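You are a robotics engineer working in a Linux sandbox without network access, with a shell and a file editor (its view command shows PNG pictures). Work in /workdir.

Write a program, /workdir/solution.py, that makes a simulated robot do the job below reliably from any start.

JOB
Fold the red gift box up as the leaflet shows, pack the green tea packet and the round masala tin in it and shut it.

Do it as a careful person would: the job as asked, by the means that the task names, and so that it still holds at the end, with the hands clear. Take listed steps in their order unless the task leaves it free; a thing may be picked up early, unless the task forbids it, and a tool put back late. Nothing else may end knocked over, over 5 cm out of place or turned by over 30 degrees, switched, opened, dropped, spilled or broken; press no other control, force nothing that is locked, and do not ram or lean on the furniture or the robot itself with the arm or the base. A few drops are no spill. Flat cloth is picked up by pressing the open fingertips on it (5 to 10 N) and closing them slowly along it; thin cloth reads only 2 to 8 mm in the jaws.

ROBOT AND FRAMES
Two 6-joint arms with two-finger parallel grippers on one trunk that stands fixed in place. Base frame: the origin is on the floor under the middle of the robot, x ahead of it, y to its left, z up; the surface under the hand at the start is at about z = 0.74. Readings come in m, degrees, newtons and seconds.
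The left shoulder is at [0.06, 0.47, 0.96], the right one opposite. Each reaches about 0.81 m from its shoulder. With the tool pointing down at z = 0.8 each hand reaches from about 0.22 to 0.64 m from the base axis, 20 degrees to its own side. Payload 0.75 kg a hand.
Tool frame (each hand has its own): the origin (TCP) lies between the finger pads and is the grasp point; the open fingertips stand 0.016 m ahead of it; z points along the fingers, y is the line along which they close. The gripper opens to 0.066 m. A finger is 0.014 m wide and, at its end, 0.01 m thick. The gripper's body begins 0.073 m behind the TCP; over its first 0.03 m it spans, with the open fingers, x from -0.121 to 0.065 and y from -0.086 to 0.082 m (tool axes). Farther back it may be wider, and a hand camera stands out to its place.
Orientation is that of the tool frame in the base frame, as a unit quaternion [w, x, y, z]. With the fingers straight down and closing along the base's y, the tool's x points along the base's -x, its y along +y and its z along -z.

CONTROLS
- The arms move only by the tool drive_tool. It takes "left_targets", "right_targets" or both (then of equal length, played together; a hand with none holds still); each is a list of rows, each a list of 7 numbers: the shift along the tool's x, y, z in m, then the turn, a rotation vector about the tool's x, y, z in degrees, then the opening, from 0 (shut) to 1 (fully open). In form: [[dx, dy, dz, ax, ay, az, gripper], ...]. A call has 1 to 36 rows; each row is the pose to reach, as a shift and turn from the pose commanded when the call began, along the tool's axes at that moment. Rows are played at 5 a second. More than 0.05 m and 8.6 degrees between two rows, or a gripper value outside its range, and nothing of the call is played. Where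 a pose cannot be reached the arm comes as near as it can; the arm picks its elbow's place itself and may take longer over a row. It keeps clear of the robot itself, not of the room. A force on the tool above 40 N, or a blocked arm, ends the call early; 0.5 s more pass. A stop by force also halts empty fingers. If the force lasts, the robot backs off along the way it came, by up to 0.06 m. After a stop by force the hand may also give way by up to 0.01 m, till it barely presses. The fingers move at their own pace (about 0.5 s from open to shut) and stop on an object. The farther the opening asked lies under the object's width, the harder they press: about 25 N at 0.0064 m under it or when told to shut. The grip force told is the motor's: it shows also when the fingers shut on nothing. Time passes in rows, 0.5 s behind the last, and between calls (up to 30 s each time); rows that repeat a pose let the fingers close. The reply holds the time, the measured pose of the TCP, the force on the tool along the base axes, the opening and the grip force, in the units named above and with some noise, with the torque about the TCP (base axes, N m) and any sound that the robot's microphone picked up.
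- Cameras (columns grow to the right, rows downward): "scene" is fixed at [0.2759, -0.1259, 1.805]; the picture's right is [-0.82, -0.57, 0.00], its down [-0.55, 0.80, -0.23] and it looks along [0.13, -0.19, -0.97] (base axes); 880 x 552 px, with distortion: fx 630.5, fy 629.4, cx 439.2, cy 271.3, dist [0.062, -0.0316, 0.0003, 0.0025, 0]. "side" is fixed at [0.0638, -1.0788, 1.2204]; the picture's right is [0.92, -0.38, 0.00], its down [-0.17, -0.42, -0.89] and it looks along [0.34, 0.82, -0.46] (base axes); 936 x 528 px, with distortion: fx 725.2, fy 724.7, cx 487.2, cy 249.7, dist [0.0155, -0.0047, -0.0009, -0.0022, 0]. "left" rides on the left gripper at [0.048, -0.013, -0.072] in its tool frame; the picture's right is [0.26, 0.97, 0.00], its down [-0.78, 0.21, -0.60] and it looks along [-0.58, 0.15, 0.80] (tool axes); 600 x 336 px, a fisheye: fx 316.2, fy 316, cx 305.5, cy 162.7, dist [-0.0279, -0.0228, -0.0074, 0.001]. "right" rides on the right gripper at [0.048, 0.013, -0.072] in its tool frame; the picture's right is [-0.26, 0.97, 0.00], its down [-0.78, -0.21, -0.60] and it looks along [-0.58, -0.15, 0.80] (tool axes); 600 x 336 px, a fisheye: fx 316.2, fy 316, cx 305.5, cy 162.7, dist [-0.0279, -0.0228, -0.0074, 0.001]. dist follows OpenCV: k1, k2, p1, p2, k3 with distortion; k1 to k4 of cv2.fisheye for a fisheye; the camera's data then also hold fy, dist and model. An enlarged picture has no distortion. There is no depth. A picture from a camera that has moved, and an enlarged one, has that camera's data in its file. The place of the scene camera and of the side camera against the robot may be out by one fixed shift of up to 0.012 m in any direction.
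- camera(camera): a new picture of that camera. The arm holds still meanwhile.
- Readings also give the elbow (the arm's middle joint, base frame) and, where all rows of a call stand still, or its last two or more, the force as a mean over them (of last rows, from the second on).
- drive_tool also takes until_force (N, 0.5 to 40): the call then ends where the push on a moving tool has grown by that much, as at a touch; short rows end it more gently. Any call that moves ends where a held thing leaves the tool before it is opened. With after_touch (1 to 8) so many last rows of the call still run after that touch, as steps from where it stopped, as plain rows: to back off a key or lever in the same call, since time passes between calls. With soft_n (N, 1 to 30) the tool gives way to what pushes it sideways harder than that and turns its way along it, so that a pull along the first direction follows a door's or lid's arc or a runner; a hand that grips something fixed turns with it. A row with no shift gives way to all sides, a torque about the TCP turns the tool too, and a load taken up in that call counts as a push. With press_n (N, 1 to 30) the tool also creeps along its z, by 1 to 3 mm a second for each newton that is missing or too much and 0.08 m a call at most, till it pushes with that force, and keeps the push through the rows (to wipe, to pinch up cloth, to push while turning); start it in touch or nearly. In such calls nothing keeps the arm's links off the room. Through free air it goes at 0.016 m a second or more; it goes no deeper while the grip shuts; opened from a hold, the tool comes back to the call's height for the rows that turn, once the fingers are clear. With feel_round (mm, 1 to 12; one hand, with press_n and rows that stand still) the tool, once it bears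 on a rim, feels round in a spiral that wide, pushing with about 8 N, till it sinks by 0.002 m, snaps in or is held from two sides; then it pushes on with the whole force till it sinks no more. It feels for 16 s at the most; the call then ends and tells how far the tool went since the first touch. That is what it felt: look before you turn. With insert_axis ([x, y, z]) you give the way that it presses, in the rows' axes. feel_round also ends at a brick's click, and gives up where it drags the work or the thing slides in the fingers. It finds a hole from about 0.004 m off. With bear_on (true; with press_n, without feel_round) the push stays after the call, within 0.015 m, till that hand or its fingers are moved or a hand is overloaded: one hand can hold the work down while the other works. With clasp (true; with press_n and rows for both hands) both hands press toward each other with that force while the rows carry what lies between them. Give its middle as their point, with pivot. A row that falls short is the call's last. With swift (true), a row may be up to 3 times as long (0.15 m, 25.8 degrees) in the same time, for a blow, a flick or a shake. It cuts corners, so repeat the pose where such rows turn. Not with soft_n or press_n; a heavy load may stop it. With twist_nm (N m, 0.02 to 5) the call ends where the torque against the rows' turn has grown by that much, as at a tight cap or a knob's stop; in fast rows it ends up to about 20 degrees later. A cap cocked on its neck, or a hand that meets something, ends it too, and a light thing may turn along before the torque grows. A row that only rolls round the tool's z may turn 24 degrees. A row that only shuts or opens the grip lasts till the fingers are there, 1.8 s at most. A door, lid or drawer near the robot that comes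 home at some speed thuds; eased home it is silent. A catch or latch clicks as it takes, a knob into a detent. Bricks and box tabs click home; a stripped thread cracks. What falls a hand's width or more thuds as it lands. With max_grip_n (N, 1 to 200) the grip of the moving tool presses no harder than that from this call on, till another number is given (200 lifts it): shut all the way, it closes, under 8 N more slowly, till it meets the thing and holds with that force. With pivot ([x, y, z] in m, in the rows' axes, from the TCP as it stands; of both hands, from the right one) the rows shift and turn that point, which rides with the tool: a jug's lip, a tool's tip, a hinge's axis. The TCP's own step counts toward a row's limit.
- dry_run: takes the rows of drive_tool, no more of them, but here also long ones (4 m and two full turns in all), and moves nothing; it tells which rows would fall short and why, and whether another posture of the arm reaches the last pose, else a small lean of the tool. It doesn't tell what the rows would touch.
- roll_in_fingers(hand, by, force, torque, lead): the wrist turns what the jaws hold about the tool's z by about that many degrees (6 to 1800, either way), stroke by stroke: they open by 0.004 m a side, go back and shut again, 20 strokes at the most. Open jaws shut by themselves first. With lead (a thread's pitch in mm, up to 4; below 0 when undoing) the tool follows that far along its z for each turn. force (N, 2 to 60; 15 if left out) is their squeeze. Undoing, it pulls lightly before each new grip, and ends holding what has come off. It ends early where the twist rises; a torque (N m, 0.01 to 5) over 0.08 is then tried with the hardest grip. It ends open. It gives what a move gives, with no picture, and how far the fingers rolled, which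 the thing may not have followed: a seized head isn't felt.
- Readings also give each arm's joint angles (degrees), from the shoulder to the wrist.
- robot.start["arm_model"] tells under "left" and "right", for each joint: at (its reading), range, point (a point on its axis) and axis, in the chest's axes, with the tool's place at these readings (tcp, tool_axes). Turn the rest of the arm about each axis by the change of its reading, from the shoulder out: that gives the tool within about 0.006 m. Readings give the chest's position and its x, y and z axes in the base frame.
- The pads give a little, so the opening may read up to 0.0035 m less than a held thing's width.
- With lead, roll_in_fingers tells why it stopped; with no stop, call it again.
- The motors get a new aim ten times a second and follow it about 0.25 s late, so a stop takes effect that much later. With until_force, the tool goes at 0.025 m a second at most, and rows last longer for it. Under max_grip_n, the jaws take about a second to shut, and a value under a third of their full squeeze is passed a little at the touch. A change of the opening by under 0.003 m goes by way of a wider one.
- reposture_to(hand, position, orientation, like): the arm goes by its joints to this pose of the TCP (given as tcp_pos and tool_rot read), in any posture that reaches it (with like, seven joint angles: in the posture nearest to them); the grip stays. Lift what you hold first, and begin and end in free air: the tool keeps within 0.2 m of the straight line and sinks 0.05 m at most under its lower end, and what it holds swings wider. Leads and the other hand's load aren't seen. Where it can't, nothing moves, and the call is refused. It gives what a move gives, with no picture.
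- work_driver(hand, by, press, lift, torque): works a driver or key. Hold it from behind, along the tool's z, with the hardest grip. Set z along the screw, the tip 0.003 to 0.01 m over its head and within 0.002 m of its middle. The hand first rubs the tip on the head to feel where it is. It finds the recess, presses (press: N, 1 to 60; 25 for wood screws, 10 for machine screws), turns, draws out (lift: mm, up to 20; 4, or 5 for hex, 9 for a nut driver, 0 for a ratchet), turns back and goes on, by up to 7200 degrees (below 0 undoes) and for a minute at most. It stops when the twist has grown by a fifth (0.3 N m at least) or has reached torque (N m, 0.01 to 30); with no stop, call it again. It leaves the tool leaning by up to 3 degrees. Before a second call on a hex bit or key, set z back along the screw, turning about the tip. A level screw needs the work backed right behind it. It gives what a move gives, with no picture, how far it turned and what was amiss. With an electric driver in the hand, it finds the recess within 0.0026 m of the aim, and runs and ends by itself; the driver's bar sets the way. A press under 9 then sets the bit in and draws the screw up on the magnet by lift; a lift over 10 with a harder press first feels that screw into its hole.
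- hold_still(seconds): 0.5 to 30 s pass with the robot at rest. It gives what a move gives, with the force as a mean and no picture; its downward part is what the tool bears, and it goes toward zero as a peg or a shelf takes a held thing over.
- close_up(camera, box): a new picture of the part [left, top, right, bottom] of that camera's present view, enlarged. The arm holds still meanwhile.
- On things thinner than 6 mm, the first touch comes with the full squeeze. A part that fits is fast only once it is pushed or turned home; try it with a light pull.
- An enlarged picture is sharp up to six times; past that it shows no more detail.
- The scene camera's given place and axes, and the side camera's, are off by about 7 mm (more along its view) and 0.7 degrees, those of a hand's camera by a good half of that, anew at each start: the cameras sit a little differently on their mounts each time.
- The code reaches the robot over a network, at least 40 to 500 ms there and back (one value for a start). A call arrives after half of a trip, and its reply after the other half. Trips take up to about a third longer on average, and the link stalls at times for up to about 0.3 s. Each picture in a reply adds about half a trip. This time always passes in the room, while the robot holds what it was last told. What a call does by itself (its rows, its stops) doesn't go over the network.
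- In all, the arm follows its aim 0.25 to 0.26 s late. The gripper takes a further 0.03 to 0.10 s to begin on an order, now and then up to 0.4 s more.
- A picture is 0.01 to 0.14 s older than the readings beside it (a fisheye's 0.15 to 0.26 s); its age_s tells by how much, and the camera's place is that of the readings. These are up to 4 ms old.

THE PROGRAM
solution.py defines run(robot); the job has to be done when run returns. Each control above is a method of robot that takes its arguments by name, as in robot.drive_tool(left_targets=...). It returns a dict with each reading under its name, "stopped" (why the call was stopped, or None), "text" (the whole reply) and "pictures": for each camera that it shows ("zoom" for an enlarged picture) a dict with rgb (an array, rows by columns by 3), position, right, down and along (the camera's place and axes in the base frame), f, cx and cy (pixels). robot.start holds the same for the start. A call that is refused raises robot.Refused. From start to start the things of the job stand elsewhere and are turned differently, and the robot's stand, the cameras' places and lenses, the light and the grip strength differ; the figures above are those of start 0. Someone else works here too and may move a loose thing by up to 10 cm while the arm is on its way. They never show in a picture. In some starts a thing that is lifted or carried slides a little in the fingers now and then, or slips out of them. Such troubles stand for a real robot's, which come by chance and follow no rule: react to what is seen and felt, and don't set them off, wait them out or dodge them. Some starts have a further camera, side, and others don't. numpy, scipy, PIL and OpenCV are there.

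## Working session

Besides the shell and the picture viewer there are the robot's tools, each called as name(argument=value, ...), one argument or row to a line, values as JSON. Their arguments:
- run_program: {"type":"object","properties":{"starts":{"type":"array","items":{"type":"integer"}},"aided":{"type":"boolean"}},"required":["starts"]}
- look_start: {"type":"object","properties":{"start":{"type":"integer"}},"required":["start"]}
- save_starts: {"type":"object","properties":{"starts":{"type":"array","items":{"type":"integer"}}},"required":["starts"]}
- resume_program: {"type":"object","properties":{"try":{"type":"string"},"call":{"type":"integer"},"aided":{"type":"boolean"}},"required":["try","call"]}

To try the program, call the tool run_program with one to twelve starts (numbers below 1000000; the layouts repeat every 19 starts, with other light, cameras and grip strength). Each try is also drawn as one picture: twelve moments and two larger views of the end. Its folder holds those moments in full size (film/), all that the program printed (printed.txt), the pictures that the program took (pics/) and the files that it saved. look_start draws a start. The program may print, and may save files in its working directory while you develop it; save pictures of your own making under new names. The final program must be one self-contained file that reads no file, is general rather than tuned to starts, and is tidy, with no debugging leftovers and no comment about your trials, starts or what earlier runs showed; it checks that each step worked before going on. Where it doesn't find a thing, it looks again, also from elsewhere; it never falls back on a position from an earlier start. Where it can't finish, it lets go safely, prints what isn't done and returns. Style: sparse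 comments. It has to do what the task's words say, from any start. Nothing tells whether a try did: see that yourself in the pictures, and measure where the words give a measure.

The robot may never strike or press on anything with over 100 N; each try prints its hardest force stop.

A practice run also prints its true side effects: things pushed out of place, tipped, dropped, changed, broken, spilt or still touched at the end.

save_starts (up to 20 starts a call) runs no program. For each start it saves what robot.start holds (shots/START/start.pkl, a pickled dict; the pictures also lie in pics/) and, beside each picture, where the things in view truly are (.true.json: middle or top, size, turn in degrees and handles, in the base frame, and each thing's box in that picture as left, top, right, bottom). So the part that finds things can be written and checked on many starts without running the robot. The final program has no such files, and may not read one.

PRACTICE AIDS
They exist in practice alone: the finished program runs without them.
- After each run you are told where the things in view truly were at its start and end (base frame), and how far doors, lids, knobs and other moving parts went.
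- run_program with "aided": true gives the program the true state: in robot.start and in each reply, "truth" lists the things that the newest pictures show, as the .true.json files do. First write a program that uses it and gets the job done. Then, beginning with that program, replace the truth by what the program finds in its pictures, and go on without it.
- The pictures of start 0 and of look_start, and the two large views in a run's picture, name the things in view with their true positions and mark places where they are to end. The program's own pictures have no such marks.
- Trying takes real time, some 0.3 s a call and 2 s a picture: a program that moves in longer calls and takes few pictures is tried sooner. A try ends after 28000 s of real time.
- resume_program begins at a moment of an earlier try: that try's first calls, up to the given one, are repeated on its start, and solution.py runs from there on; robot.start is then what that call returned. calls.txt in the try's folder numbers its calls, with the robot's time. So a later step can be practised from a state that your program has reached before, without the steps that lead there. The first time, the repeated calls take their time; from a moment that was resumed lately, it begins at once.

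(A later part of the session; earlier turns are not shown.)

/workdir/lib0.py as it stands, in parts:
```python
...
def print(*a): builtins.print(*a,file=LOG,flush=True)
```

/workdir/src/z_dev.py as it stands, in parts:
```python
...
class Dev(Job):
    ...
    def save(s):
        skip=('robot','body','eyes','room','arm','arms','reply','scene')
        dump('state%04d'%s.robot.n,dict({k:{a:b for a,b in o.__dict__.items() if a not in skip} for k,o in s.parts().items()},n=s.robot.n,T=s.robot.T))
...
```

View /workdir/runs/099_start76/film.png

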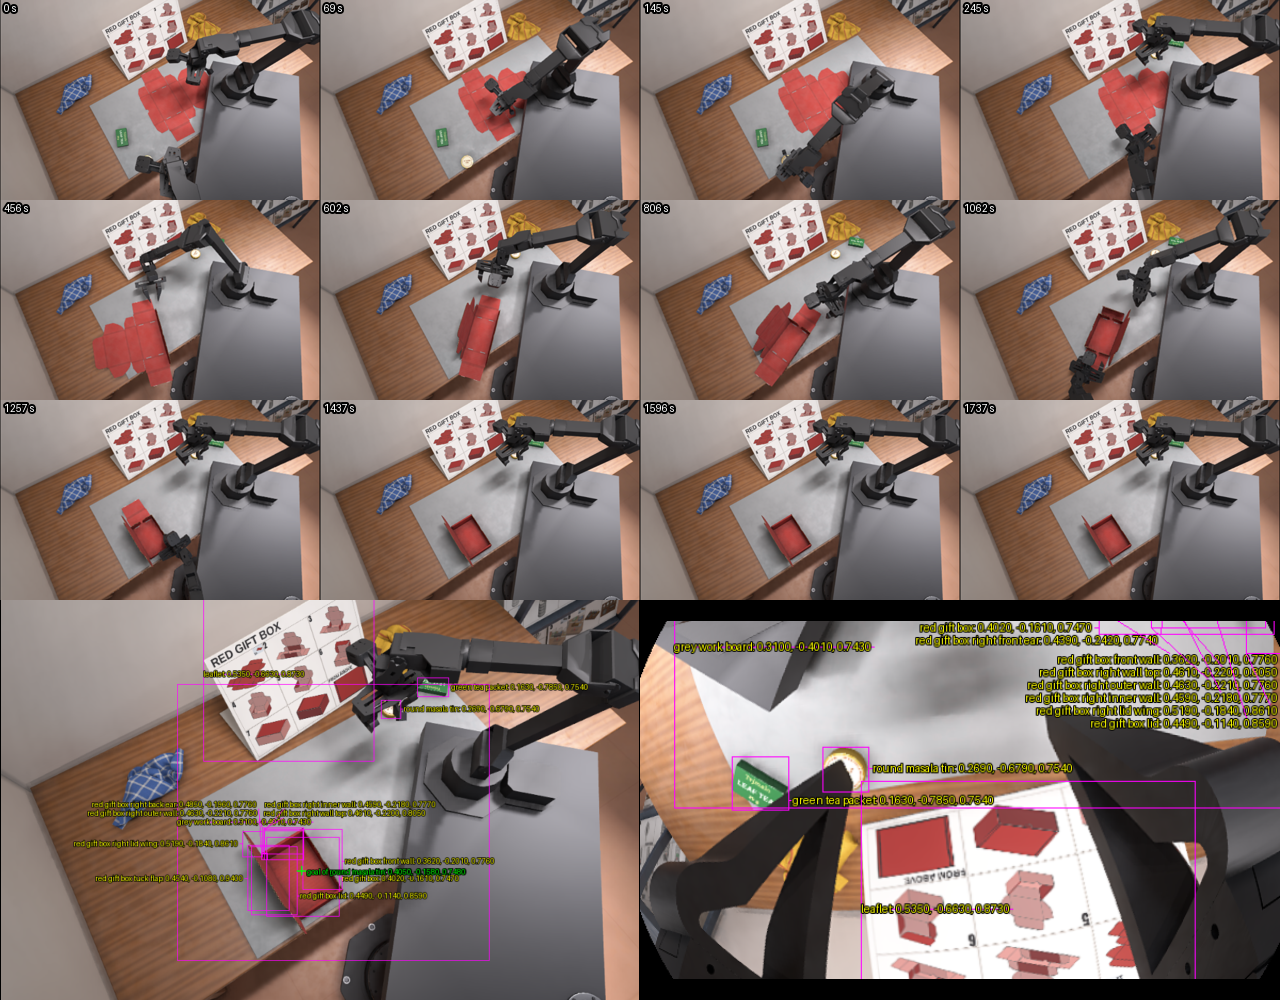

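```bash
cd /workdir; ls runs/099_start76 | grep -i thing | tr '\n' ' '; sed -n 108,135p runs/099_start76/log.txt; cat src/f_eyes.py; grep -n "def find_thing" -A38 src/c_vision.py; grep -n "thing" src/z_dev.py
```

```text
thing0069z.pkl thing0072z.pkl thing0076.pkl thing0096.pkl thing0115z.pkl thing0318z.pkl thing0319z.pkl thing0320z.pkl thing0580z.pkl thing0583z.pkl thing0584z.pkl thing0585z.pkl thing0700z.pkl thing0701z.pkl thing0702z.pkl thing0729z.pkl thing0730z.pkl thing0731z.pkl thing0758z.pkl thing0759z.pkl thing0760z.pkl thing0787z.pkl thing0788z.pkl thing0789z.pkl thing0816z.pkl thing0817z.pkl thing0818z.pkl thing0845z.pkl thing0846z.pkl thing0847z.pkl thing0874z.pkl thing0875z.pkl thing0876z.pkl STEP 12 roll_side -1 call 534 t1043
   glance 539 t1059 356/427 e -1.4 0.2 0.0 i-+5  
   glance 550 t1075 203/268 e -0.4 0.2 0.2 r--5 i-+5  
  TEXT 559 heard: click, click
   look 568 t1107 329/373 e -0.4 -0.5 0.1  | f86 b85 fe+88 be+88 i+21 fe-90 be-90 o-90 r-90 i-90
STEP 12 roll_side -1 call 568 t1107
STEP 13 roll_side 1 call 568 t1107
   look 575 t1121 428/521 e -0.4 0.3 0.5 b+4 l-6  | f86 b85 fe+88 be+88 i+21 fe-90 be-90 o-90 r-90 i-90
   thing 576 tea 120 0 score 0.00 err [52.6 88.1 82.8]
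   thing 579 tea 480 0 score 0.42 err [ 1.  -0.5  0.9]
   thing 580 tea 24 0 score 0.45 err [-0.2  0.3 -0.2]
   thing 580 mas 120 0 score 0.05 err [75.5 17.8  0. ]
   thing 582 mas 480 0 score 0.14 err [420.4  56.8   0. ]
   thing 583 mas 24 0 score 0.13 err [420.9  59.4   0. ]
   thing 583 mas 480 0 score 0.15 err [367.1 168.1   0. ]
   thing 584 mas 24 0 score 0.14 err [364.9 165.9   0. ]
   thing 584 mas 480 0 score 0.13 err [295.6 180.7   0. ]
   thing 585 mas 24 0 score 0.18 err [298.  179.8   0. ]
   thing 588 mas 240 0 score 0.14 err [283.5  79.9   0. ]
   thing 593 mas 240 0 score 0.05 err [246.4 601.9   0. ]
   thing 598 mas 240 0 score 0.11 err [-16.8 -26.4   0. ]
   thing 602 mas 240 0 score 0.03 err [-76.3  89.4   0. ]
  TROUBLE 603 the round masala tin is not in sight ['roll_side', 'raise_side', 'to_side', 'bring', 'plan']
   look 608 t1190 379/414 e -0.4 -0.2 0.6 b+3 l-5  | f86 b85 fe+88 be+88 i+21 fe-90 be-90 o-90 r-90 i-90
STEP 13 roll_side 1 call 608 t1190
   thing 609 tea 120 0 score 0.00 err [-31.4 -89.6 -65.1]
  slide 609 right [ 28. -58.  38.] 0 [   0.438   -0.162 -278.11 ] [   0.405   -0.16  -405.   ]
   glance 615 t1210 246/270 e -1.0 -0.8 0.6 l-5  


class Eyes:
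    """The cameras, with their places and the arms' joint offsets learned from views of the flat blank."""

    def __init__(self, robot, body):
        self.robot, self.body, self.scene = robot, body, robot.start["pictures"]["scene"]
        self.grey = {name: balance(picture["rgb"]) for name, picture in robot.start["pictures"].items()}
        self.fix = {name: np.zeros(6) for name in (*HANDS, "scene")}
        self.mount, self.sightings, self.places = {}, [], []
        for hand in HANDS:
            (p, R), (eye, C) = body.arm[hand].told, given_pose(robot.start["pictures"][hand])
            self.mount[hand] = (eye - p) @ R, R.T @ C

    def pose(self, camera, q=None, picture=None):
        fix = self.fix[camera]
        if camera == "scene":
            eye, C = given_pose(picture or self.scene)
            return eye + fix[:3], exp(fix[3:]) @ C
        arm, (eye, C) = self.body.arm[camera], self.mount[camera]
        p, R = arm.fk((arm.q if q is None else q) + arm.offset)
        return p + R @ (eye + fix[:3]), R @ exp(fix[3:]) @ C

    def view(self, camera, picture=None, things=()):
        """A view in which the arms and the things, given as sets of points, are left out."""
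        picture = picture or self.robot.camera(camera=camera)["pictures"][camera]
        view = View(picture, *self.pose(camera, picture=picture), self.grey[camera], (1.5, 0.2) if camera == "scene" else (0.7, 0.25))
        parts = list(things)
        for hand, arm in self.body.arm.items():
            p, R, joints, _ = arm.links(arm.q + arm.offset)
            if hand != camera:
                parts += list(p + corners(gripper(arm.width * 1000)).reshape(-1, 8, 3) @ R.T / 1000)
            if camera == "scene":
                ball = 0.035 * np.r_[np.eye(3), -np.eye(3)]
                parts += [np.r_[a + ball, b + ball] for a, b in (joints[1:3], joints[[2, 4]])]
        if camera == "scene":
            parts += [V(*product((0, 0.172), (y, y + 0.131), (0.78, 0.846))) for y in np.arange(-0.655, 0.6, 0.131)]
        for part in parts:
            if ((part - view.eye) @ view.R[:, 2]).min() > 0.02:
                view.hide(part)
        view.done_hiding()
        return view

    def zoom(self, points, things=()):
        """The scene camera's view, enlarged to these points."""
        whole = View({**self.scene, "rgb": self.scene["rgb"][:4, :4]}, *self.pose("scene"), self.grey["scene"], None)
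        uv, size = whole.pixels(points), V(*self.scene["rgb"].shape[1::-1])
        half = size * np.clip(((np.ptp(uv, axis=0) + 50) / size).max(), 0.2, 1) / 2
        middle = np.clip((uv.min(0) + uv.max(0)) / 2, half, size - half)
        box = [int(v) for v in (*(middle - half), *(middle + half))]
        return self.view("scene", self.robot.close_up(camera="scene", box=box)["pictures"]["zoom"], things)

    def sight(self, camera, view):
        """Records where the camera stands against the flat blank at its latest place, if that shows well enough."""
        view.slack = (15, 3)
        fit = Fit([view], self.places[-1], {})
        fit.search(48, 9, 8)
        fit.refine({}, (14, 10, 7, 5, 3.5, 2.5, 2, 2), slack=0.001)
        if not fit.holds():
            return False
        origin, B = place(fit.at)
        origin, B = origin + B @ fit.drift[0, :3] / 1000, B @ exp(np.radians(fit.drift[0, 3:]))
        spread = 3 * fit.doubt[3:, 3:] + np.diag(np.repeat((0.3, 0.1) if camera == "scene" else (0.8, 0.2), 3) ** 2)
        q = None if camera == "scene" else self.body.arm[camera].q
        turn = view.R.T @ self.pose(camera, q)[1]
        self.sightings.append((len(self.places) - 1, camera, q, (view.eye - origin) @ B, B.T @ view.R @ turn, np.linalg.inv(np.linalg.cholesky(spread))))
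        return True

    def adjust(self):
        """Fits the blank's places, the cameras' places and the joint offsets to all sightings."""
        arms, places = self.body.arm, np.array(self.places)
        prior = np.r_[np.tile(np.r_[np.radians([1, 1.5, 1.5, 2.5, 2.5, 2.5]), [0.003] * 3, np.radians([0.3] * 3)], 2), [0.009] * 3, np.radians([0.5] * 3)]

        def apply(x):
            for k, hand in enumerate(HANDS):
                arms[hand].offset, self.fix[hand] = (x[:30] * prior)[12 * k:12 * k + 12].reshape(2, 6)
            self.fix["scene"] = x[24:30] * prior[24:]
            return places + x[30:].reshape(-1, 3) * (0.01, 0.01, 1)

        def residuals(x):
            origin, B = place(apply(x))
            rows = [x[:30], 0.01 * x[30:]]
            for k, camera, q, eye, C, weight in self.sightings:
                p, R = self.pose(camera, q)
                r = weight @ np.r_[(p - R @ C.T @ eye - origin[k]) @ B[k] * 1000, np.degrees(log(B[k].T @ R @ C.T))]
                rows.append(r / (1 + r @ r / 40) ** 0.25)
            return np.concatenate(rows)

        before = {hand: arm.offset for hand, arm in arms.items()}
        start = np.r_[np.concatenate([np.r_[arms[h].offset, self.fix[h]] for h in HANDS] + [self.fix["scene"]]) / prior, 0 * places.ravel()]
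        self.places = list(apply(least_squares(residuals, start, ftol=1e-4).x))
        for hand, arm in arms.items():
            arm.aim = arm.aim + arm.offset - before[hand]
305:def find_thing(view, name, near, span, height=0):
306-    """Where the tin or the packet is within span mm of near, and how well it shows (0 to 1)."""
307-    r, g, b = np.moveaxis(np.log(view.rgb), 2, 0)
308-    green = np.clip((np.minimum(g - r, g - b + 0.03) - 0.02) / 0.07, 0, 1) * (g > -2.2)
309-    pale = (np.abs(g - b - 0.2) < 0.45) & (np.abs(r - g - 0.15) < 0.35) & (g > -1)
310-    layers = np.dstack([view.free * (green if name == TEA else pale), g]).astype(np.float32)
311-    outline, best, turn = np.array(THINGS[name], float), V(*near[:2], 0), 90
312-    for step in (6, 2, 0.7) if name == TEA else (4, 2, 0.7):
313-        line = np.arange(-span, span + 0.1, step) / 1000
314-        shifts = np.stack(np.meshgrid(line, line, 0), -1).reshape(-1, 1, 3)
315-        start, top = best, -np.inf
316-        for yaw in np.arange(-turn, turn + 0.1, 1.5 * step) if name == TEA else [0]:
317-            at = start + (0, 0, yaw)
318-            eye = to_local(at, view.eye)[0]
319-            foot = eye[:2] + (outline - eye[:2]) * (1 - 17 / (eye[2] - height) * (name == TEA))
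320-            rim = rim_points(cv2.convexHull(np.vstack([outline, foot]).astype(np.float32))[:, 0], 7)
321-
322-            def ring(gap):
323-                points = to_world(at, np.insert(rim[:, :2] + gap * rim[:, 2:], 2, height + 17, 1))
324-                return np.moveaxis(view.sample(layers, points + shifts), 2, 0)
325-
326-            if name == TEA:
327-                score = (ring(-1.2 - step / 3) - ring(1 + step / 2 + 1.5 * eye[2] / view.picture["f"]))[0].mean(1)
328-            else:
329-                # The label is pale, lighter than what lies round the tin and than the writing in its middle.
330-                pale, label = ring(-10)
331-                score = np.clip((label - ring(4 + step / 2)[1]) / 0.3, -1, 1).mean(1).clip(0) * pale.mean(1)
332-                score *= np.clip(0.3 + 20 * (label - ring(-22)[1]).mean(1), 0, 1)
333-                score *= 0.6 + 0.4 * np.tanh((ring(-3)[1] - ring(0.5 + step / 2)[1]) / 0.5).mean(1)
334-            if score.max() > top:
335-                top, best = score.max(), at + shifts[score.argmax(), 0]
336-        span, turn = 1.5 * step, 1.5 * step
337-    return best, top ** (1 if name == TEA else 2)
37:_holds=Fit.holds; _find=find_thing; DEV=None
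46:def find_thing(view,name,near,span,height=0):
50:    note('   thing',d.robot.n,name[6:9],span,height,'score %.2f'%score,'err',e)
51:    if span<100: dump('thing%04d'%d.robot.n+('z' if view.slack[0]>1 else ''),dict(view=pack_view(view),name=name,near=near,span=span,height=height,true=d.true(name) if len(e) else None))
143:        for name in THINGS: d.find_thing(name)
```

```bash
cd /workdir; grep -n "class View" -A75 src/c_vision.py; cat src/a_motion.py | sed -n 150,279p
```

```text
14:class View:
15-    """A picture, where it was taken from, and by how many mm and degrees that may be out."""
16-
17-    def __init__(self, picture, eye, R, grey, slack):
18-        self.picture, self.eye, self.R, self.grey, self.slack = picture, eye, R, grey, slack
19-        self.rgb = (cv2.GaussianBlur(picture["rgb"].astype(np.float32), (0, 0), 0.7) + 3) / grey.astype(np.float32)
20-        r, g, b = np.moveaxis(self.rgb, 2, 0)
21-        red = (r > 1.55 * g) & (r * b > 1.45 * g * g) & (r > 0.24)
22-        clear = (r * b < 1.25 * g * g) & (g > 0.27)
23-        self.layers = np.dstack([r - g, red, clear]).astype(np.float32)
24-        self.free = np.ones(r.shape, np.float32)
25-
26-    def pixels(self, points):
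27-        c = self.picture
28-        x, y, z = np.moveaxis((points - self.eye) @ self.R, -1, 0)
29-        d = c.get("dist")
30-        if c.get("model") == "fisheye":
31-            r = np.hypot(x, y) + 1e-12
32-            t = np.minimum(np.arctan2(r, z), 1.25)
33-            k = t * (1 + t ** 2 * (d[0] + t ** 2 * (d[1] + t ** 2 * (d[2] + t ** 2 * d[3])))) / r * np.where(t < 1.25, 1, 3)
34-            a, b = x * k, y * k
35-        else:
36-            a, b = x / np.maximum(z, 0.01), y / np.maximum(z, 0.01)
37-            if d is not None:
38-                r = np.minimum(a * a + b * b, 1.2)
39-                k = 1 + r * (d[0] + r * (d[1] + r * d[4]))
40-                a, b = a * k + 2 * d[2] * a * b + d[3] * (r + 2 * a * a), b * k + d[2] * (r + 2 * b * b) + 2 * d[3] * a * b
41-        return np.stack([c["cx"] + c["f"] * a, c["cy"] + c.get("fy", c["f"]) * b], -1).astype(np.float32)
42-
43-    def sample(self, image, points):
44-        uv = self.pixels(points).reshape(-1, 2)
45-        rows = np.resize(uv, (len(uv) // 1000 + 1, 1000, 2))
46-        values = cv2.remap(image, rows, None, cv2.INTER_LINEAR).reshape(-1, *image.shape[2:])
47-        return values[:len(uv)].reshape(points.shape[:-1] + image.shape[2:])
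48-
49-    def hide(self, points):
50-        cv2.fillConvexPoly(self.free, cv2.convexHull(np.round(self.pixels(points)).astype(np.int32)), 0)
51-
52-    def done_hiding(self):
53-        self.layers[..., 1:] *= self.free[..., None]
54-
55-
56-def contour(angles, eye):
57-    """The edges that a camera at eye sees, in the box's frame: outlines, and edges in front of red."""
58-    placed = unfold(angles).values()
59-    R, t = np.array([p[0] for p in placed]), np.array([p[1] for p in placed])
60-    owner = EDGES[:, 4].astype(int)
61-    P = np.einsum("nij,nj->ni", R[owner], np.insert(EDGES[:, :2], 2, 1, 1)) + t[owner]
62-    out, normal = np.einsum("nij,nj->ni", R[owner][..., :2], EDGES[:, 2:4]), R[owner][..., 2]
63-    far = np.linalg.norm(P - eye, axis=1)
64-    ray = (P - eye) / far[:, None]
65-    across = np.cross(np.cross(normal, out), ray)
66-    sine = np.linalg.norm(across, axis=1) + 1e-9
67-    across /= sine[:, None]
68-    eyes = np.einsum("kji,kj->ki", R, eye - t)[:, None]
69-
70-    def first_hit(points):
71-        d = (points - eye) @ R
72-        s = (1 - eyes[..., 2]) / np.where(d[..., 2] == 0, 1e-9, d[..., 2])
73-        u, v = (np.clip((eyes[..., i] + s * d[..., i] + mid) * 2 + 0.5, 0, top).astype(int) for i, mid, top in ((0, 215, 859), (1, 125, 819)))
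74-        s = np.where((LABELS[v, u] == np.arange(len(R))[:, None]) & (s > 0), s, np.inf)
75-        return s.min(0), s.argmin(0)
76-
77-    hit = {s: np.isfinite(first_hit(P + s * across)[0]) for s in (-4, -1.2, 1.2, 4)}
78-    facing = (out * ray).sum(1) < 0
79-    own = np.sign((across * out).sum(1))
80-    side = (hit[-4] & ~hit[1.2] & ~hit[4]).astype(int) - (hit[4] & ~hit[-1.2] & ~hit[-4])
81-    half = np.abs((normal * across).sum(1))
82-    folded = LABELS[tuple((((EDGES[:, :2] + 0.9 * EDGES[:, 2:4] + (215, 125)) * 2 + 0.5).astype(int)).T[::-1])] >= 0
83-    cut = facing & ~folded
84-    depth, behind = first_hit(P + 2.5 * own[:, None] * across)
85-    shaded = ((depth - 1) * far > 6) & (np.abs((normal * R[behind][..., 2]).sum(1)) < 0.8)
86-    on_red = hit[-4] & hit[4] & ~folded & (cut & (half > 0.55) | shaded) & (P[:, 2] > 12)
87-    keep = ((side * own > 0) | (side != 0) & (half > 0.9) | on_red) & (first_hit(P)[0] > 1 - 4 / far) & (sine > 0.3)
88-    across = across * np.where(on_red, own, side)[:, None]
89-    P = P + across * np.where(cut, -half * ~on_red, half)[:, None]
        return self.fk(self.aim)

    def plan(self, points, step, turn):
        """Joint rows along straight lines through (place, orientation, opening, push) points."""
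        (p0, R0), g0, f0, q, rows = self.goal(), self.grip, self.push, self.aim, []
        for point in points:
            p, R, g, f = (*point, None, None, None)[:4]
            f = f0 if f is None else np.asarray(f, float)
            p = p0 if p is None else np.asarray(p, float)
            R = R0 if R is None else R
            g = g0 if g is None else g
            r = log(R0.T @ R)
            n = int(np.ceil(max(np.linalg.norm(p - p0) / step, np.degrees(np.linalg.norm(r)) / turn, 1) - 1e-3))
            for t in np.arange(1, n + 1) / n:
                last, (q, room) = q, self.nearest(p0 + (p - p0) * t, R0 @ exp(r * t), q)
                if room < -0.01 or np.abs(q - last).max() > 1.5:
                    raise Trouble("the %s hand can't reach %s" % (self.hand, np.round(p0 + (p - p0) * t, 3)))
                rows.append((q, g0 + (g - g0) * t, f0 + (f - f0) * t))
            p0, R0, g0, f0 = p, R, g, f
        return rows

    def lead(self, q):
        """The command that brings the joints to q against their friction."""
        self.way = np.clip(self.way + (q - self.aim) / np.radians(0.04), -1, 1)
        self.aim = q
        p, R, P, axes = self.links(q)
        give = np.cross(axes, p - P) @ self.push / STIFF
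        masses = (((P[1] + P[2]) / 2, 2), (P[2] + 0.55 * (P[4] - P[2]), 4), (P[4] + R @ [-0.012, 0, 0.075], 6))
        load = sum(-9.81 * np.cross(axes, c - P)[:, 2] * (np.arange(6) < n) for c, n in masses)
        return self.fk(q - self.offset + self.bias + (PLAY + LOADED_PLAY * np.abs(load)) * self.way - SAG * load + give)


class Body:
    def __init__(self, robot):
        self.robot = robot
        self.arm = {h: Arm(robot.start, h) for h in HANDS}
        self.reply, self.clicks = robot.start, 0

    def move(self, step=0.035, turn=6.5, limit=None, **points):
        return self.play({h: self.arm[h].plan(p, step, turn) for h, p in points.items()}, limit)

    def commands(self, rows):
        """The poses to command for joint rows of one hand or both, in steps that the robot takes."""
        last = {h: (*self.arm[h].cmd, self.arm[h].grip) for h in rows}
        for i in range(max(map(len, rows.values()))):
            new, n = {}, 1
            for h in rows:
                arm = self.arm[h]
                q, grip, arm.push = rows[h][min(i, len(rows[h]) - 1)]
                # The jaws make a change of under 3 mm by way of a wider opening.
                if abs(grip - arm.grip) > 0.0031:
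                    arm.grip = grip if grip > 0.0031 else 0.0
                p, R = arm.lead(q)
                turn = log(last[h][1].T @ R)
                new[h] = p, turn
                n = max(n, np.linalg.norm(p - last[h][0]) / 0.045, np.degrees(np.linalg.norm(turn)) / 8.2)
            n = int(np.ceil(n))
            for t in np.arange(1, n + 1) / n:
                row = {h: (last[h][0] + (p - last[h][0]) * t, last[h][1] @ exp(turn * t), self.arm[h].grip) for h, (p, turn) in new.items()}
                yield row
            last = row

    def send(self, todo, limit):
        """Plays as many commands as fit in one call, and tells how many."""
        args, base = {h + "_targets": [] for h in todo[0]}, {h: self.arm[h].cmd for h in todo[0]}
        for n, row in enumerate(todo[:36], 1):
            for h, (p, R, grip) in row.items():
                p0, R0 = base[h]
                self.arm[h].cmd = p, R
                shift = R0.T @ (p - TIP * R[:, 2] - p0 + TIP * R0[:, 2])
                args[h + "_targets"].append([*map(float, shift), *map(float, np.degrees(log(R0.T @ R))), float(np.clip(grip / OPEN, 0, 1))])
            if max(np.linalg.norm(targets[-1][3:6]) for targets in args.values()) > 100:
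                break
        self.take(self.robot.drive_tool(**args, **({"max_grip_n": limit} if limit else {})))
        return n

    def play(self, rows, limit=None):
        todo = list(self.commands(rows))
        while todo:
            others = {h: (*arm.cmd, arm.grip) for h, arm in self.arm.items() if h not in rows}
            n, stop = self.send(todo, limit), self.reply["stopped"]
            short = [h for h in rows if h + " hand out of reach" in self.reply["text"]]
            if stop:
                for arm in self.arm.values():
                    arm.cmd = arm.told
                if others:
                    self.send([others], None)
            if stop and "left the tool" in stop:
                n = int(re.search(r"row (\d+)", stop).group(1))
                todo = todo[min(n, len(todo) - 1):]
                continue
            if stop or short:
                for h in rows:
                    self.arm[h].sync()
                raise Trouble("a hand was stopped" if stop else "a hand fell short of its aim")
            todo = todo[n:]

    def repose(self, hand, q):
        arm = self.arm[hand]
        p, R = arm.fk(q - arm.offset)
        x, y, z, w = Rot.from_matrix(R).as_quat()
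        like = np.insert(np.degrees((q - arm.offset) * arm.sign), 2, 0)
        self.take(self.robot.reposture_to(hand=hand, position=(p - TIP * R[:, 2]).tolist(), orientation=[w, x, y, z], like=like.tolist()))
        arm.sync((p, R))
        arm.aim = q

    def take(self, reply):
        self.reply = reply
        self.clicks += "".join(re.findall(r"heard:.*", reply["text"])).count("click")
        for arm in self.arm.values():
            arm.read(reply)

    def settle(self, *hands, tol=0.0008, tries=3):
        """Work the last millimetres off; only for hands that are in free air."""
        for _ in range(tries):
            rows = {}
            for h in hands:
                arm = self.arm[h]
                (p, R), (a, A) = arm.pose(), arm.goal()
                if np.linalg.norm(p - a) < tol and np.linalg.norm(log(R @ A.T)) < tol / 0.15:
                    continue
                e = arm.aim - arm.q - arm.offset
                big = np.abs(e) > np.radians(0.03)
                onward = big & (e * arm.way > 0) & (np.abs(arm.way) > 0.9)
                arm.bias = np.clip(arm.bias + np.where(onward, e, 0), -0.03, 0.03)
                arm.way = np.where(big, np.sign(e), arm.way)
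                rows[h] = [(arm.aim, arm.grip, arm.push)]
            if not rows:
                break
            self.play(rows)
```

```bash
cd /workdir; ls runs/099_start76/pics 2>/dev/null | head -5; ls runs/099_start76/pics | wc -l; grep -n "^57[0-9]\|^58[0-9]\|^59[0-9]\|^60[0-3]" runs/099_start76/calls.txt | cut -c1-150; grep -n "^8[5-7][0-9]" runs/099_start89/calls.txt | cut -c1-200; grep -n "^ *8[5-7][0-9]" runs/099_start89/trace.txt | cut -c1-260; sed -n 1,150p src/a_motion.py | grep -n "def sync" -A14
```

```text
000_left.json
000_left.png
000_right.json
000_right.png
000_scene.json
482
570:570 1116.0 s drive_tool
571:571 1117.8 s drive_tool
572:572 1119.8 s drive_tool
573:573 1120.8 s hold_still
574:574 1120.9 s close_up
575:575 1121.0 s camera
576:576 1124.0 s camera
577:577 1128.4 s drive_tool
578:578 1129.5 s hold_still
579:579 1129.6 s camera
580:580 1138.6 s close_up
581:581 1140.1 s hold_still
582:582 1140.2 s camera
583:583 1142.1 s close_up
584:584 1144.0 s close_up
585:585 1145.8 s close_up
586:586 1149.8 s drive_tool
587:587 1150.8 s hold_still
588:588 1150.9 s camera
589:589 1154.8 s drive_tool
590:590 1159.4 s drive_tool
591:591 1160.6 s drive_tool
592:592 1161.7 s hold_still
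593:593 1161.7 s camera
594:594 1165.9 s drive_tool
595:595 1167.3 s drive_tool
596:596 1170.0 s drive_tool
597:597 1171.1 s hold_still
598:598 1171.1 s camera
599:599 1174.3 s drive_tool
600:600 1178.1 s drive_tool
601:601 1179.1 s hold_still
602:602 1179.2 s camera
603:603 1183.3 s drive_tool
850:850 1745.6 s drive_tool
851:851 1749.5 s drive_tool
852:852 1750.5 s hold_still
853:853 1750.6 s close_up
854:854 1750.9 s camera
855:855 1756.9 s drive_tool
856:856 1758.0 s hold_still
857:857 1758.1 s close_up
858:858 1758.3 s camera
859:859 1759.6 s drive_tool
860:860 1760.8 s drive_tool
861:861 1764.1 s drive_tool
862:862 1764.9 s drive_tool
863:863 1768.7 s drive_tool
864:864 1769.6 s drive_tool
865:865 1770.4 s drive_tool
866:866 1772.5 s drive_tool
867:867 1776.5 s drive_tool
868:868 1778.1 s drive_tool
869:869 1779.2 s hold_still
870:870 1779.3 s close_up
871:871 1779.5 s camera
872:872 1787.5 s reposture_to
873:873 1788.3 s drive_tool
874:874 1789.4 s hold_still
875:875 1789.5 s close_up
876:876 1789.7 s camera
877:877 1799.7 s reposture_to
878:878 1800.5 s drive_tool
639:850 1746 r 13 F 4 6 -2 w25.8/0 z221.5 f89 b86 t49 be+90 w+88 o+90 r+89 i+91 w-92 r-89 i-90 [0.402, -0.164] -91.0 
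640:851 1750 r 15 F 0 1 -2 w66.1/0 z261.8 f89 b86 t49 fe+90 be+90 w+88 o+90 r+89 i+91 w-92 r-89 [0.402, -0.164] -91.0 
641:852 1750 . 0 F 0 1 -2 w66.1/0 z262.2 f89 b86 t49 fe+90 be+90 w+88 o+90 r+89 i+91 w-92 r-89 [0.402, -0.164] -91.0 
642:855 1757 r 11 F -10 -7 -4 w46.9/0 z230.5 b86 t49 be+90 w+88 o+90 r+89 i+91 be-90 w-92 r-89 i-90 [0.402, -0.164] -91.0 
643:856 1758 . 0 F -10 -6 -3 w46.9/0 z230.5 b86 t49 be+90 w+88 o+90 r+89 i+91 be-90 w-92 r-89 i-90 [0.402, -0.164] -91.0 
644:859 1760 r 1 F -8 -6 -3 w46.9/0 z230.4 b86 t49 be+90 w+88 o+90 r+89 i+91 be-90 w-92 r-89 i-90 [0.402, -0.164] -91.0 
645:860 1761 r 3 F 11 7 1 w46.9/0 z200.6 b86 t49 be+90 w+88 o+90 r+89 i+91 be-90 w-92 r-89 i-90 [0.402, -0.164] -91.0 
646:861 1764 r 13 F 8 5 2 w43.1/0 z160.7 b86 t104 be+90 w+88 o+90 r+89 i+91 be-90 w-92 r-89 i-90 [0.402, -0.164] -91.0 
647:862 1765 r 1 F -2 -2 3 w43.1/0 z157.5 b86 t109 be+90 w+88 o+90 r+89 i+91 be-90 w-92 r-89 i-90 [0.402, -0.164] -91.0 
648:863 1769 r 16 F 0 0 3 w24.1/2 z80.8 f89 l75 t111 fe+90 w+88 o+90 r+89 i+91 fe-90 w-92 r-89 i-90 [0.409, -0.163] -93.0 
649:864 1770 r 12 F 0 -1 1 w24.1/1 z80.3 f89 l75 t106 fe+90 w+88 o+90 r+89 i+91 fe-90 w-92 r-89 i-90 [0.412, -0.163] -92.0 
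650:865 1770 l 1 F 0 0 -3 w29.5/0 z253.3 f89 l75 t105 fe+90 w+88 o+90 r+89 i+91 fe-90 w-92 r-89 i-90 [0.412, -0.163] -92.0 
651:866 1772 r 8 F 0 -4 4 w62.2/0 z120.2 f89 l42 t65 fe+90 w+88 o+90 r+89 i+91 fe-90 w-92 r-89 i-90 [0.408, -0.163] -92.0 
652:867 1776 r 16 F 0 0 -4 w66.2/0 z153.7 f89 l38 t61 fe+90 w+88 r+89 fe-90 be-90 w-92 o-90 r-89 i-90 [0.408, -0.163] -92.0 
653:868 1778 r 5 F 0 0 -3 w66.2/0 z180.6 f89 l38 t61 fe+90 w+88 r+89 fe-90 be-90 w-92 o-90 r-89 i-90 [0.408, -0.163] -92.0 
654:869 1779 . 0 F 0 2 -2 w66.2/0 z180.9 f89 l38 t61 fe+90 w+88 r+89 fe-90 be-90 w-92 o-90 r-89 i-90 [0.408, -0.163] -92.0 
655:873 1788 r 1 F 0 -2 -3 w66.2/0 z191.2 f89 l38 t61 fe+90 w+88 r+89 fe-90 be-90 w-92 o-90 r-89 i-90 [0.408, -0.163] -92.0 
656:874 1789 . 0 F -1 -2 -3 w66.2/0 z191.8 f89 l38 t61 fe+90 w+88 r+89 fe-90 be-90 w-92 o-90 r-89 i-90 [0.408, -0.163] -92.0 
657:878 1800 r 1 F 1 2 -4 w66.2/0 z252.1 f89 b86 l38 t61 fe+90 be+90 w+88 o+90 r+89 i+91 [0.408, -0.163] -92.0 
140:    def sync(self, cmd=None):
141-        self.cmd = cmd or self.told
142-        self.aim = self.q + self.offset
143-        self.way = np.zeros(6)
144-        self.push = np.zeros(3)
145-
146-    def pose(self):
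147-        return self.fk(self.q + self.offset)
148-
149-    def goal(self):
150-        return self.fk(self.aim)
```

```bash
cd /workdir; ls runs/099_start76/pics | grep png | sed -n 1,400p | tr '\n' ' ' | cut -c1-200; python3 - <<'E'
import re,glob
from PIL import Image
calls=[l.split() for l in open('runs/099_start76/calls.txt')]
cam=[int(c[0]) for c in calls if len(c)>3 and c[3] in('camera','close_up')]
fs=sorted(glob.glob('runs/099_start76/pics/*.png'))
print(len(cam),len(fs),fs[4:8])
fs=[f for f in fs if '/000_' not in f]
ims=[Image.open(fs[cam.index(n)]).convert('RGB').resize((660,400)) for n in (576,582,588,593,598,602)]
print([fs[cam.index(n)] for n in (576,582,588,593,598,602)])
o=Image.new('RGB',(1320,1200))
for k,im in enumerate(ims): o.paste(im,(660*(k%2),400*(k//2)))
o.save('/tmp/a.png')
E
for s in 78 80 83; do echo $s; tail -22 runs/099_start$s/trace.txt | cut -c1-150 | grep " l[0-9]"; done; grep -n "def shut_path" -A48 src/d_paths.py; grep -n "def press_lid_path" -A14 src/d_paths.py
```

```text
000_left.png 000_right.png 000_scene.png 000_side.png 007_scene.png 008_zoom.png 012_right.png 015_right.png 020_right.png 024_right.png 028_right.png 033_right.png 037_right.png 044_right.png 047_rig
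237 241 ['runs/099_start76/pics/007_scene.png', 'runs/099_start76/pics/008_zoom.png', 'runs/099_start76/pics/012_right.png', 'runs/099_start76/pics/015_right.png']
['runs/099_start76/pics/629_scene.png', 'runs/099_start76/pics/635_scene.png', 'runs/099_start76/pics/641_right.png', 'runs/099_start76/pics/646_right.png', 'runs/099_start76/pics/651_right.png', 'runs/099_start76/pics/655_right.png']
78
785 1552 r 16 F 0 2 3 w24.2/2 z72.0 f90 l75 t123 fe+90 w+93 r+88 i+91 fe-90 w-90 r-88 i-91 [0.4, -0.157] -91.0 
786 1555 r 12 F 2 1 8 w62.1/0 z56.5 f90 l96 t83 fe+90 w+93 r+88 fe-90 w-90 o-90 r-88 i-91 [0.392, -0.159] -88.0 
787 1560 . 0 F 2 -1 9 w62.1/0 z56.4 f90 l96 t83 fe+90 w+93 r+88 fe-90 w-90 o-90 r-88 i-91 [0.392, -0.159] -88.0 
788 1562 r 7 F 0 0 -4 w61.7/0 z118.5 f90 l96 t83 fe+90 w+93 r+88 i+91 fe-90 w-90 o-90 r-88 i-91 [0.391, -0.159] -88.0 
789 1564 r 6 F 6 2 0 w65.8/0 z187.0 f90 b86 l96 t83 fe+90 be+90 w+93 o+90 r+88 i+91 w-90 r-88 [0.391, -0.159] -88.0 
790 1565 . 0 F 6 3 0 w65.8/0 z187.0 f90 b86 l96 t83 fe+90 be+90 w+93 o+90 r+88 i+91 w-90 r-88 [0.391, -0.159] -88.0 
794 1578 r 1 F -2 0 -3 w65.8/0 z178.1 f90 b86 l96 t83 fe+90 be+90 w+93 o+90 r+88 i+91 w-90 r-88 [0.391, -0.159] -88.0 
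795 1579 . 0 F -2 1 -3 w65.8/0 z178.5 f90 b86 l96 t83 fe+90 be+90 w+93 o+90 r+88 i+91 w-90 r-88 [0.391, -0.159] -88.0 
799 1592 r 1 F 2 1 -1 w65.8/0 z250.7 f90 b86 l96 t83 fe+90 be+90 w+93 o+90 r+88 i+91 [0.391, -0.159] -88.0 
80
823 1546 r 1 F 8 5 3 w43.6/0 z156.3 b84 l2 t116 be+90 w+95 r+89 i+90 be-90 w-93 o-90 r-87 i-92 [0.386, -0.163] -92.0 
824 1550 r 16 F 0 1 4 w24.1/1 z71.6 f90 l79 t130 fe+90 w+95 r+89 i+90 fe-90 w-93 o-90 r-87 i-92 [0.388, -0.164] -93.0 
825 1553 r 12 F 0 -1 10 w61.7/0 z56.9 f90 l98 t82 fe+90 w+94 r+89 i+90 fe-90 w-93 o-90 r-87 i-92 [0.381, -0.165] -89.0 
826 1558 . 0 F 0 -2 10 w61.7/0 z56.8 f90 l98 t82 fe+90 w+94 r+89 i+90 fe-90 w-93 o-90 r-87 i-92 [0.381, -0.165] -89.0 
827 1560 r 7 F 0 0 -5 w61.7/0 z114.8 f90 l90 t88 fe+90 w+94 r+89 i+90 fe-90 w-93 o-90 r-87 i-92 [0.38, -0.166] -88.0 
828 1562 r 6 F 5 3 -1 w65.8/0 z184.7 f90 b85 l90 t88 fe+90 be+90 w+94 o+90 r+89 i+90 w-93 r-87 [0.38, -0.166] -88.0 
829 1563 . 0 F 6 3 0 w65.8/0 z184.7 f90 b85 l90 t88 fe+90 be+90 w+94 o+90 r+89 i+90 w-93 r-87 [0.38, -0.166] -88.0 
833 1576 r 1 F 0 -1 -3 w65.8/0 z124.1 f90 b85 l90 t88 fe+90 be+90 w+94 o+90 r+89 i+90 w-93 r-87 [0.38, -0.166] -88.0 
834 1577 . 0 F -1 0 -3 w65.8/0 z124.4 f90 b85 l90 t88 fe+90 be+90 w+94 o+90 r+89 i+90 w-93 r-87 [0.38, -0.166] -88.0 
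838 1590 r 1 F 2 0 -2 w65.8/0 z250.4 f90 b85 l90 t88 fe+90 be+90 w+94 o+90 r+89 i+90 r-87 [0.38, -0.166] -88.0 
83
835 1595 r 16 F 2 1 3 w25.8/4 z67.6 f90 l76 t125 fe+90 w+93 r+88 i+91 fe-90 w-93 o-90 r-88 i-91 [0.397, -0.14] -99.0 
836 1598 r 12 F -1 -1 9 w61.7/0 z57.4 f90 l97 t82 fe+90 w+93 r+88 i+91 fe-90 w-93 o-90 r-88 i-91 [0.39, -0.139] -96.0 
837 1603 . 0 F 0 -1 9 w61.7/0 z57.3 f90 l97 t82 fe+90 w+93 r+88 i+91 fe-90 w-93 o-90 r-88 i-91 [0.39, -0.139] -96.0 
838 1605 r 7 F -1 0 -5 w61.6/0 z116.2 f90 l96 t84 fe+90 w+93 r+88 i+91 fe-90 w-93 o-90 r-88 i-91 [0.39, -0.139] -96.0 
839 1608 r 12 F 3 4 -1 w65.7/0 z177.2 f90 b86 l96 t84 fe+90 be+90 w+93 o+90 r+88 i+91 w-93 r-88 [0.39, -0.139] -96.0 
840 1609 . 0 F 4 3 1 w65.7/0 z177.1 f90 b86 l96 t84 fe+90 be+90 w+93 o+90 r+88 i+91 w-93 r-88 [0.39, -0.139] -96.0 
843 1617 r 11 F 0 1 -4 w65.7/0 z257.1 f90 b86 l96 t84 fe+90 be+90 w+93 o+90 r+88 i+91 [0.39, -0.139] -96.0 
278:def shut_path(sign, back=90, lid=0, tuck=47):
279-    """One finger lies on the lid and the other keeps the tuck bent, till the tuck is inside the front wall."""
280-    def fold(tuck, gap):
281-        a = back + lid
282-        c, m = tuck_crease(back, lid), upright(a + 90)
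283-        # The fingertip bears by its outer corner till the tuck is square to the lid, then by its inner one.
284-        finger = c + (42 * upright(a + tuck) - 10 * m if tuck < 90 else 32 * upright(a + tuck)) + upright(a + tuck - 90)
285-        opening = (finger - c) @ m + 1 + gap
286-        return (finger - m * opening / 2, aimed(-upright(a), sign * X), opening, 0)
287-
288-    def carry(turn, lean, opening, r):
289-        a = max(90 + turn, back + lid)
290-        c = tuck_crease(back, a - back) - r * upright(a) + upright(a - 90)
291-        return (c + upright(a - lean + 90) * opening / 2, aimed(-upright(a - lean), sign * X), opening, 0)
292-
293-    down = ((0, 0, 27.5, 17), (10, 7, 27.5, 20.5), (20, 14, 24, 22), (32, 16, 24, 23), (40, 17, 24, 24), (48, 19, 24, 24.5), (58, 21, 24, 25.5), (70, 23, 24, 26.5))
294-    flat = ((72, 38, 28, 27), (74, 56, 42, 26), (76, 76, 62, 25), (83, 83, 62, 25), (90, 90, 62, 25))
295-    end = carry(*flat[-1])
296-    return {"enter": [backed(fold(tuck, 24), 35), backed(fold(tuck, 24), 5)],
297-            "fold": [fold(a, gap) for a, gap in ((60, 24), (75, 22), (90, 21), (102, 21), (113, 12)) if a > tuck],
298-            "carry": [carry(*w) for w in down],
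299-            "press": [carry(*w) for w in flat] + pushed(end, 5, 5),
300-            "leave": [end, raised(end, 60)]}
301-
302-
303-def press_lid_path(slope, turn):
304-    """Open fingertips press the front of a lid that is nearly shut."""
305-    point = (V(0, -18, 60), aimed(-Z, V(cosd(turn), sind(turn), 0)), 30, 0)
306-    above = raised(point, 109 * sind(slope) + 8)
307-    return {"enter": [raised(above, 35), above], "press": pushed(point, 0, 5, 8, 8, 8, 8), "leave": [point, raised(above, 35)]}
308-
309-
310-def pick_path(name, turn, lean):
311-    """In the thing's frame. The tool's x points along turn and its body leans the other way."""
312-    ahead = V(cosd(turn), sind(turn), 0)
313-    point = (ahead * (-16 if name == TEA else 0) + (3 + 7 * sind(lean)) * Z, aimed(ahead * sind(lean) - Z * cosd(lean), ahead), 66, 0)
314-    return {"enter": [raised(point, 60), raised(point, 20), point], "leave": [raised(point, 20), raised(point, 80)]}
315-
316-
317-def rake_path(extent, length, lean):
318-    """In a frame whose x points away from the arm: the fingers go down beyond a thing and draw it nearer."""
319-    R = aimed(X * sind(lean) - Z * cosd(lean), X)
320-    start, end, free = ((V(extent + x, 0, 4 + 7 * sind(lean)), R, 24, 0) for x in (28, 12 - length, 26 - length))
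321-    return {"enter": [raised(start, 50), start], "pull": [end], "leave": [free, raised(free, 50)]}
322-
323-
324-LEAN = {TIN: 20, TEA: 12}
325-
326-
303:def press_lid_path(slope, turn):
304-    """Open fingertips press the front of a lid that is nearly shut."""
305-    point = (V(0, -18, 60), aimed(-Z, V(cosd(turn), sind(turn), 0)), 30, 0)
306-    above = raised(point, 109 * sind(slope) + 8)
307-    return {"enter": [raised(above, 35), above], "press": pushed(point, 0, 5, 8, 8, 8, 8), "leave": [point, raised(above, 35)]}
308-
309-
310-def pick_path(name, turn, lean):
311-    """In the thing's frame. The tool's x points along turn and its body leans the other way."""
312-    ahead = V(cosd(turn), sind(turn), 0)
313-    point = (ahead * (-16 if name == TEA else 0) + (3 + 7 * sind(lean)) * Z, aimed(ahead * sind(lean) - Z * cosd(lean), ahead), 66, 0)
314-    return {"enter": [raised(point, 60), raised(point, 20), point], "leave": [raised(point, 20), raised(point, 80)]}
315-
316-
317-def rake_path(extent, length, lean):
```

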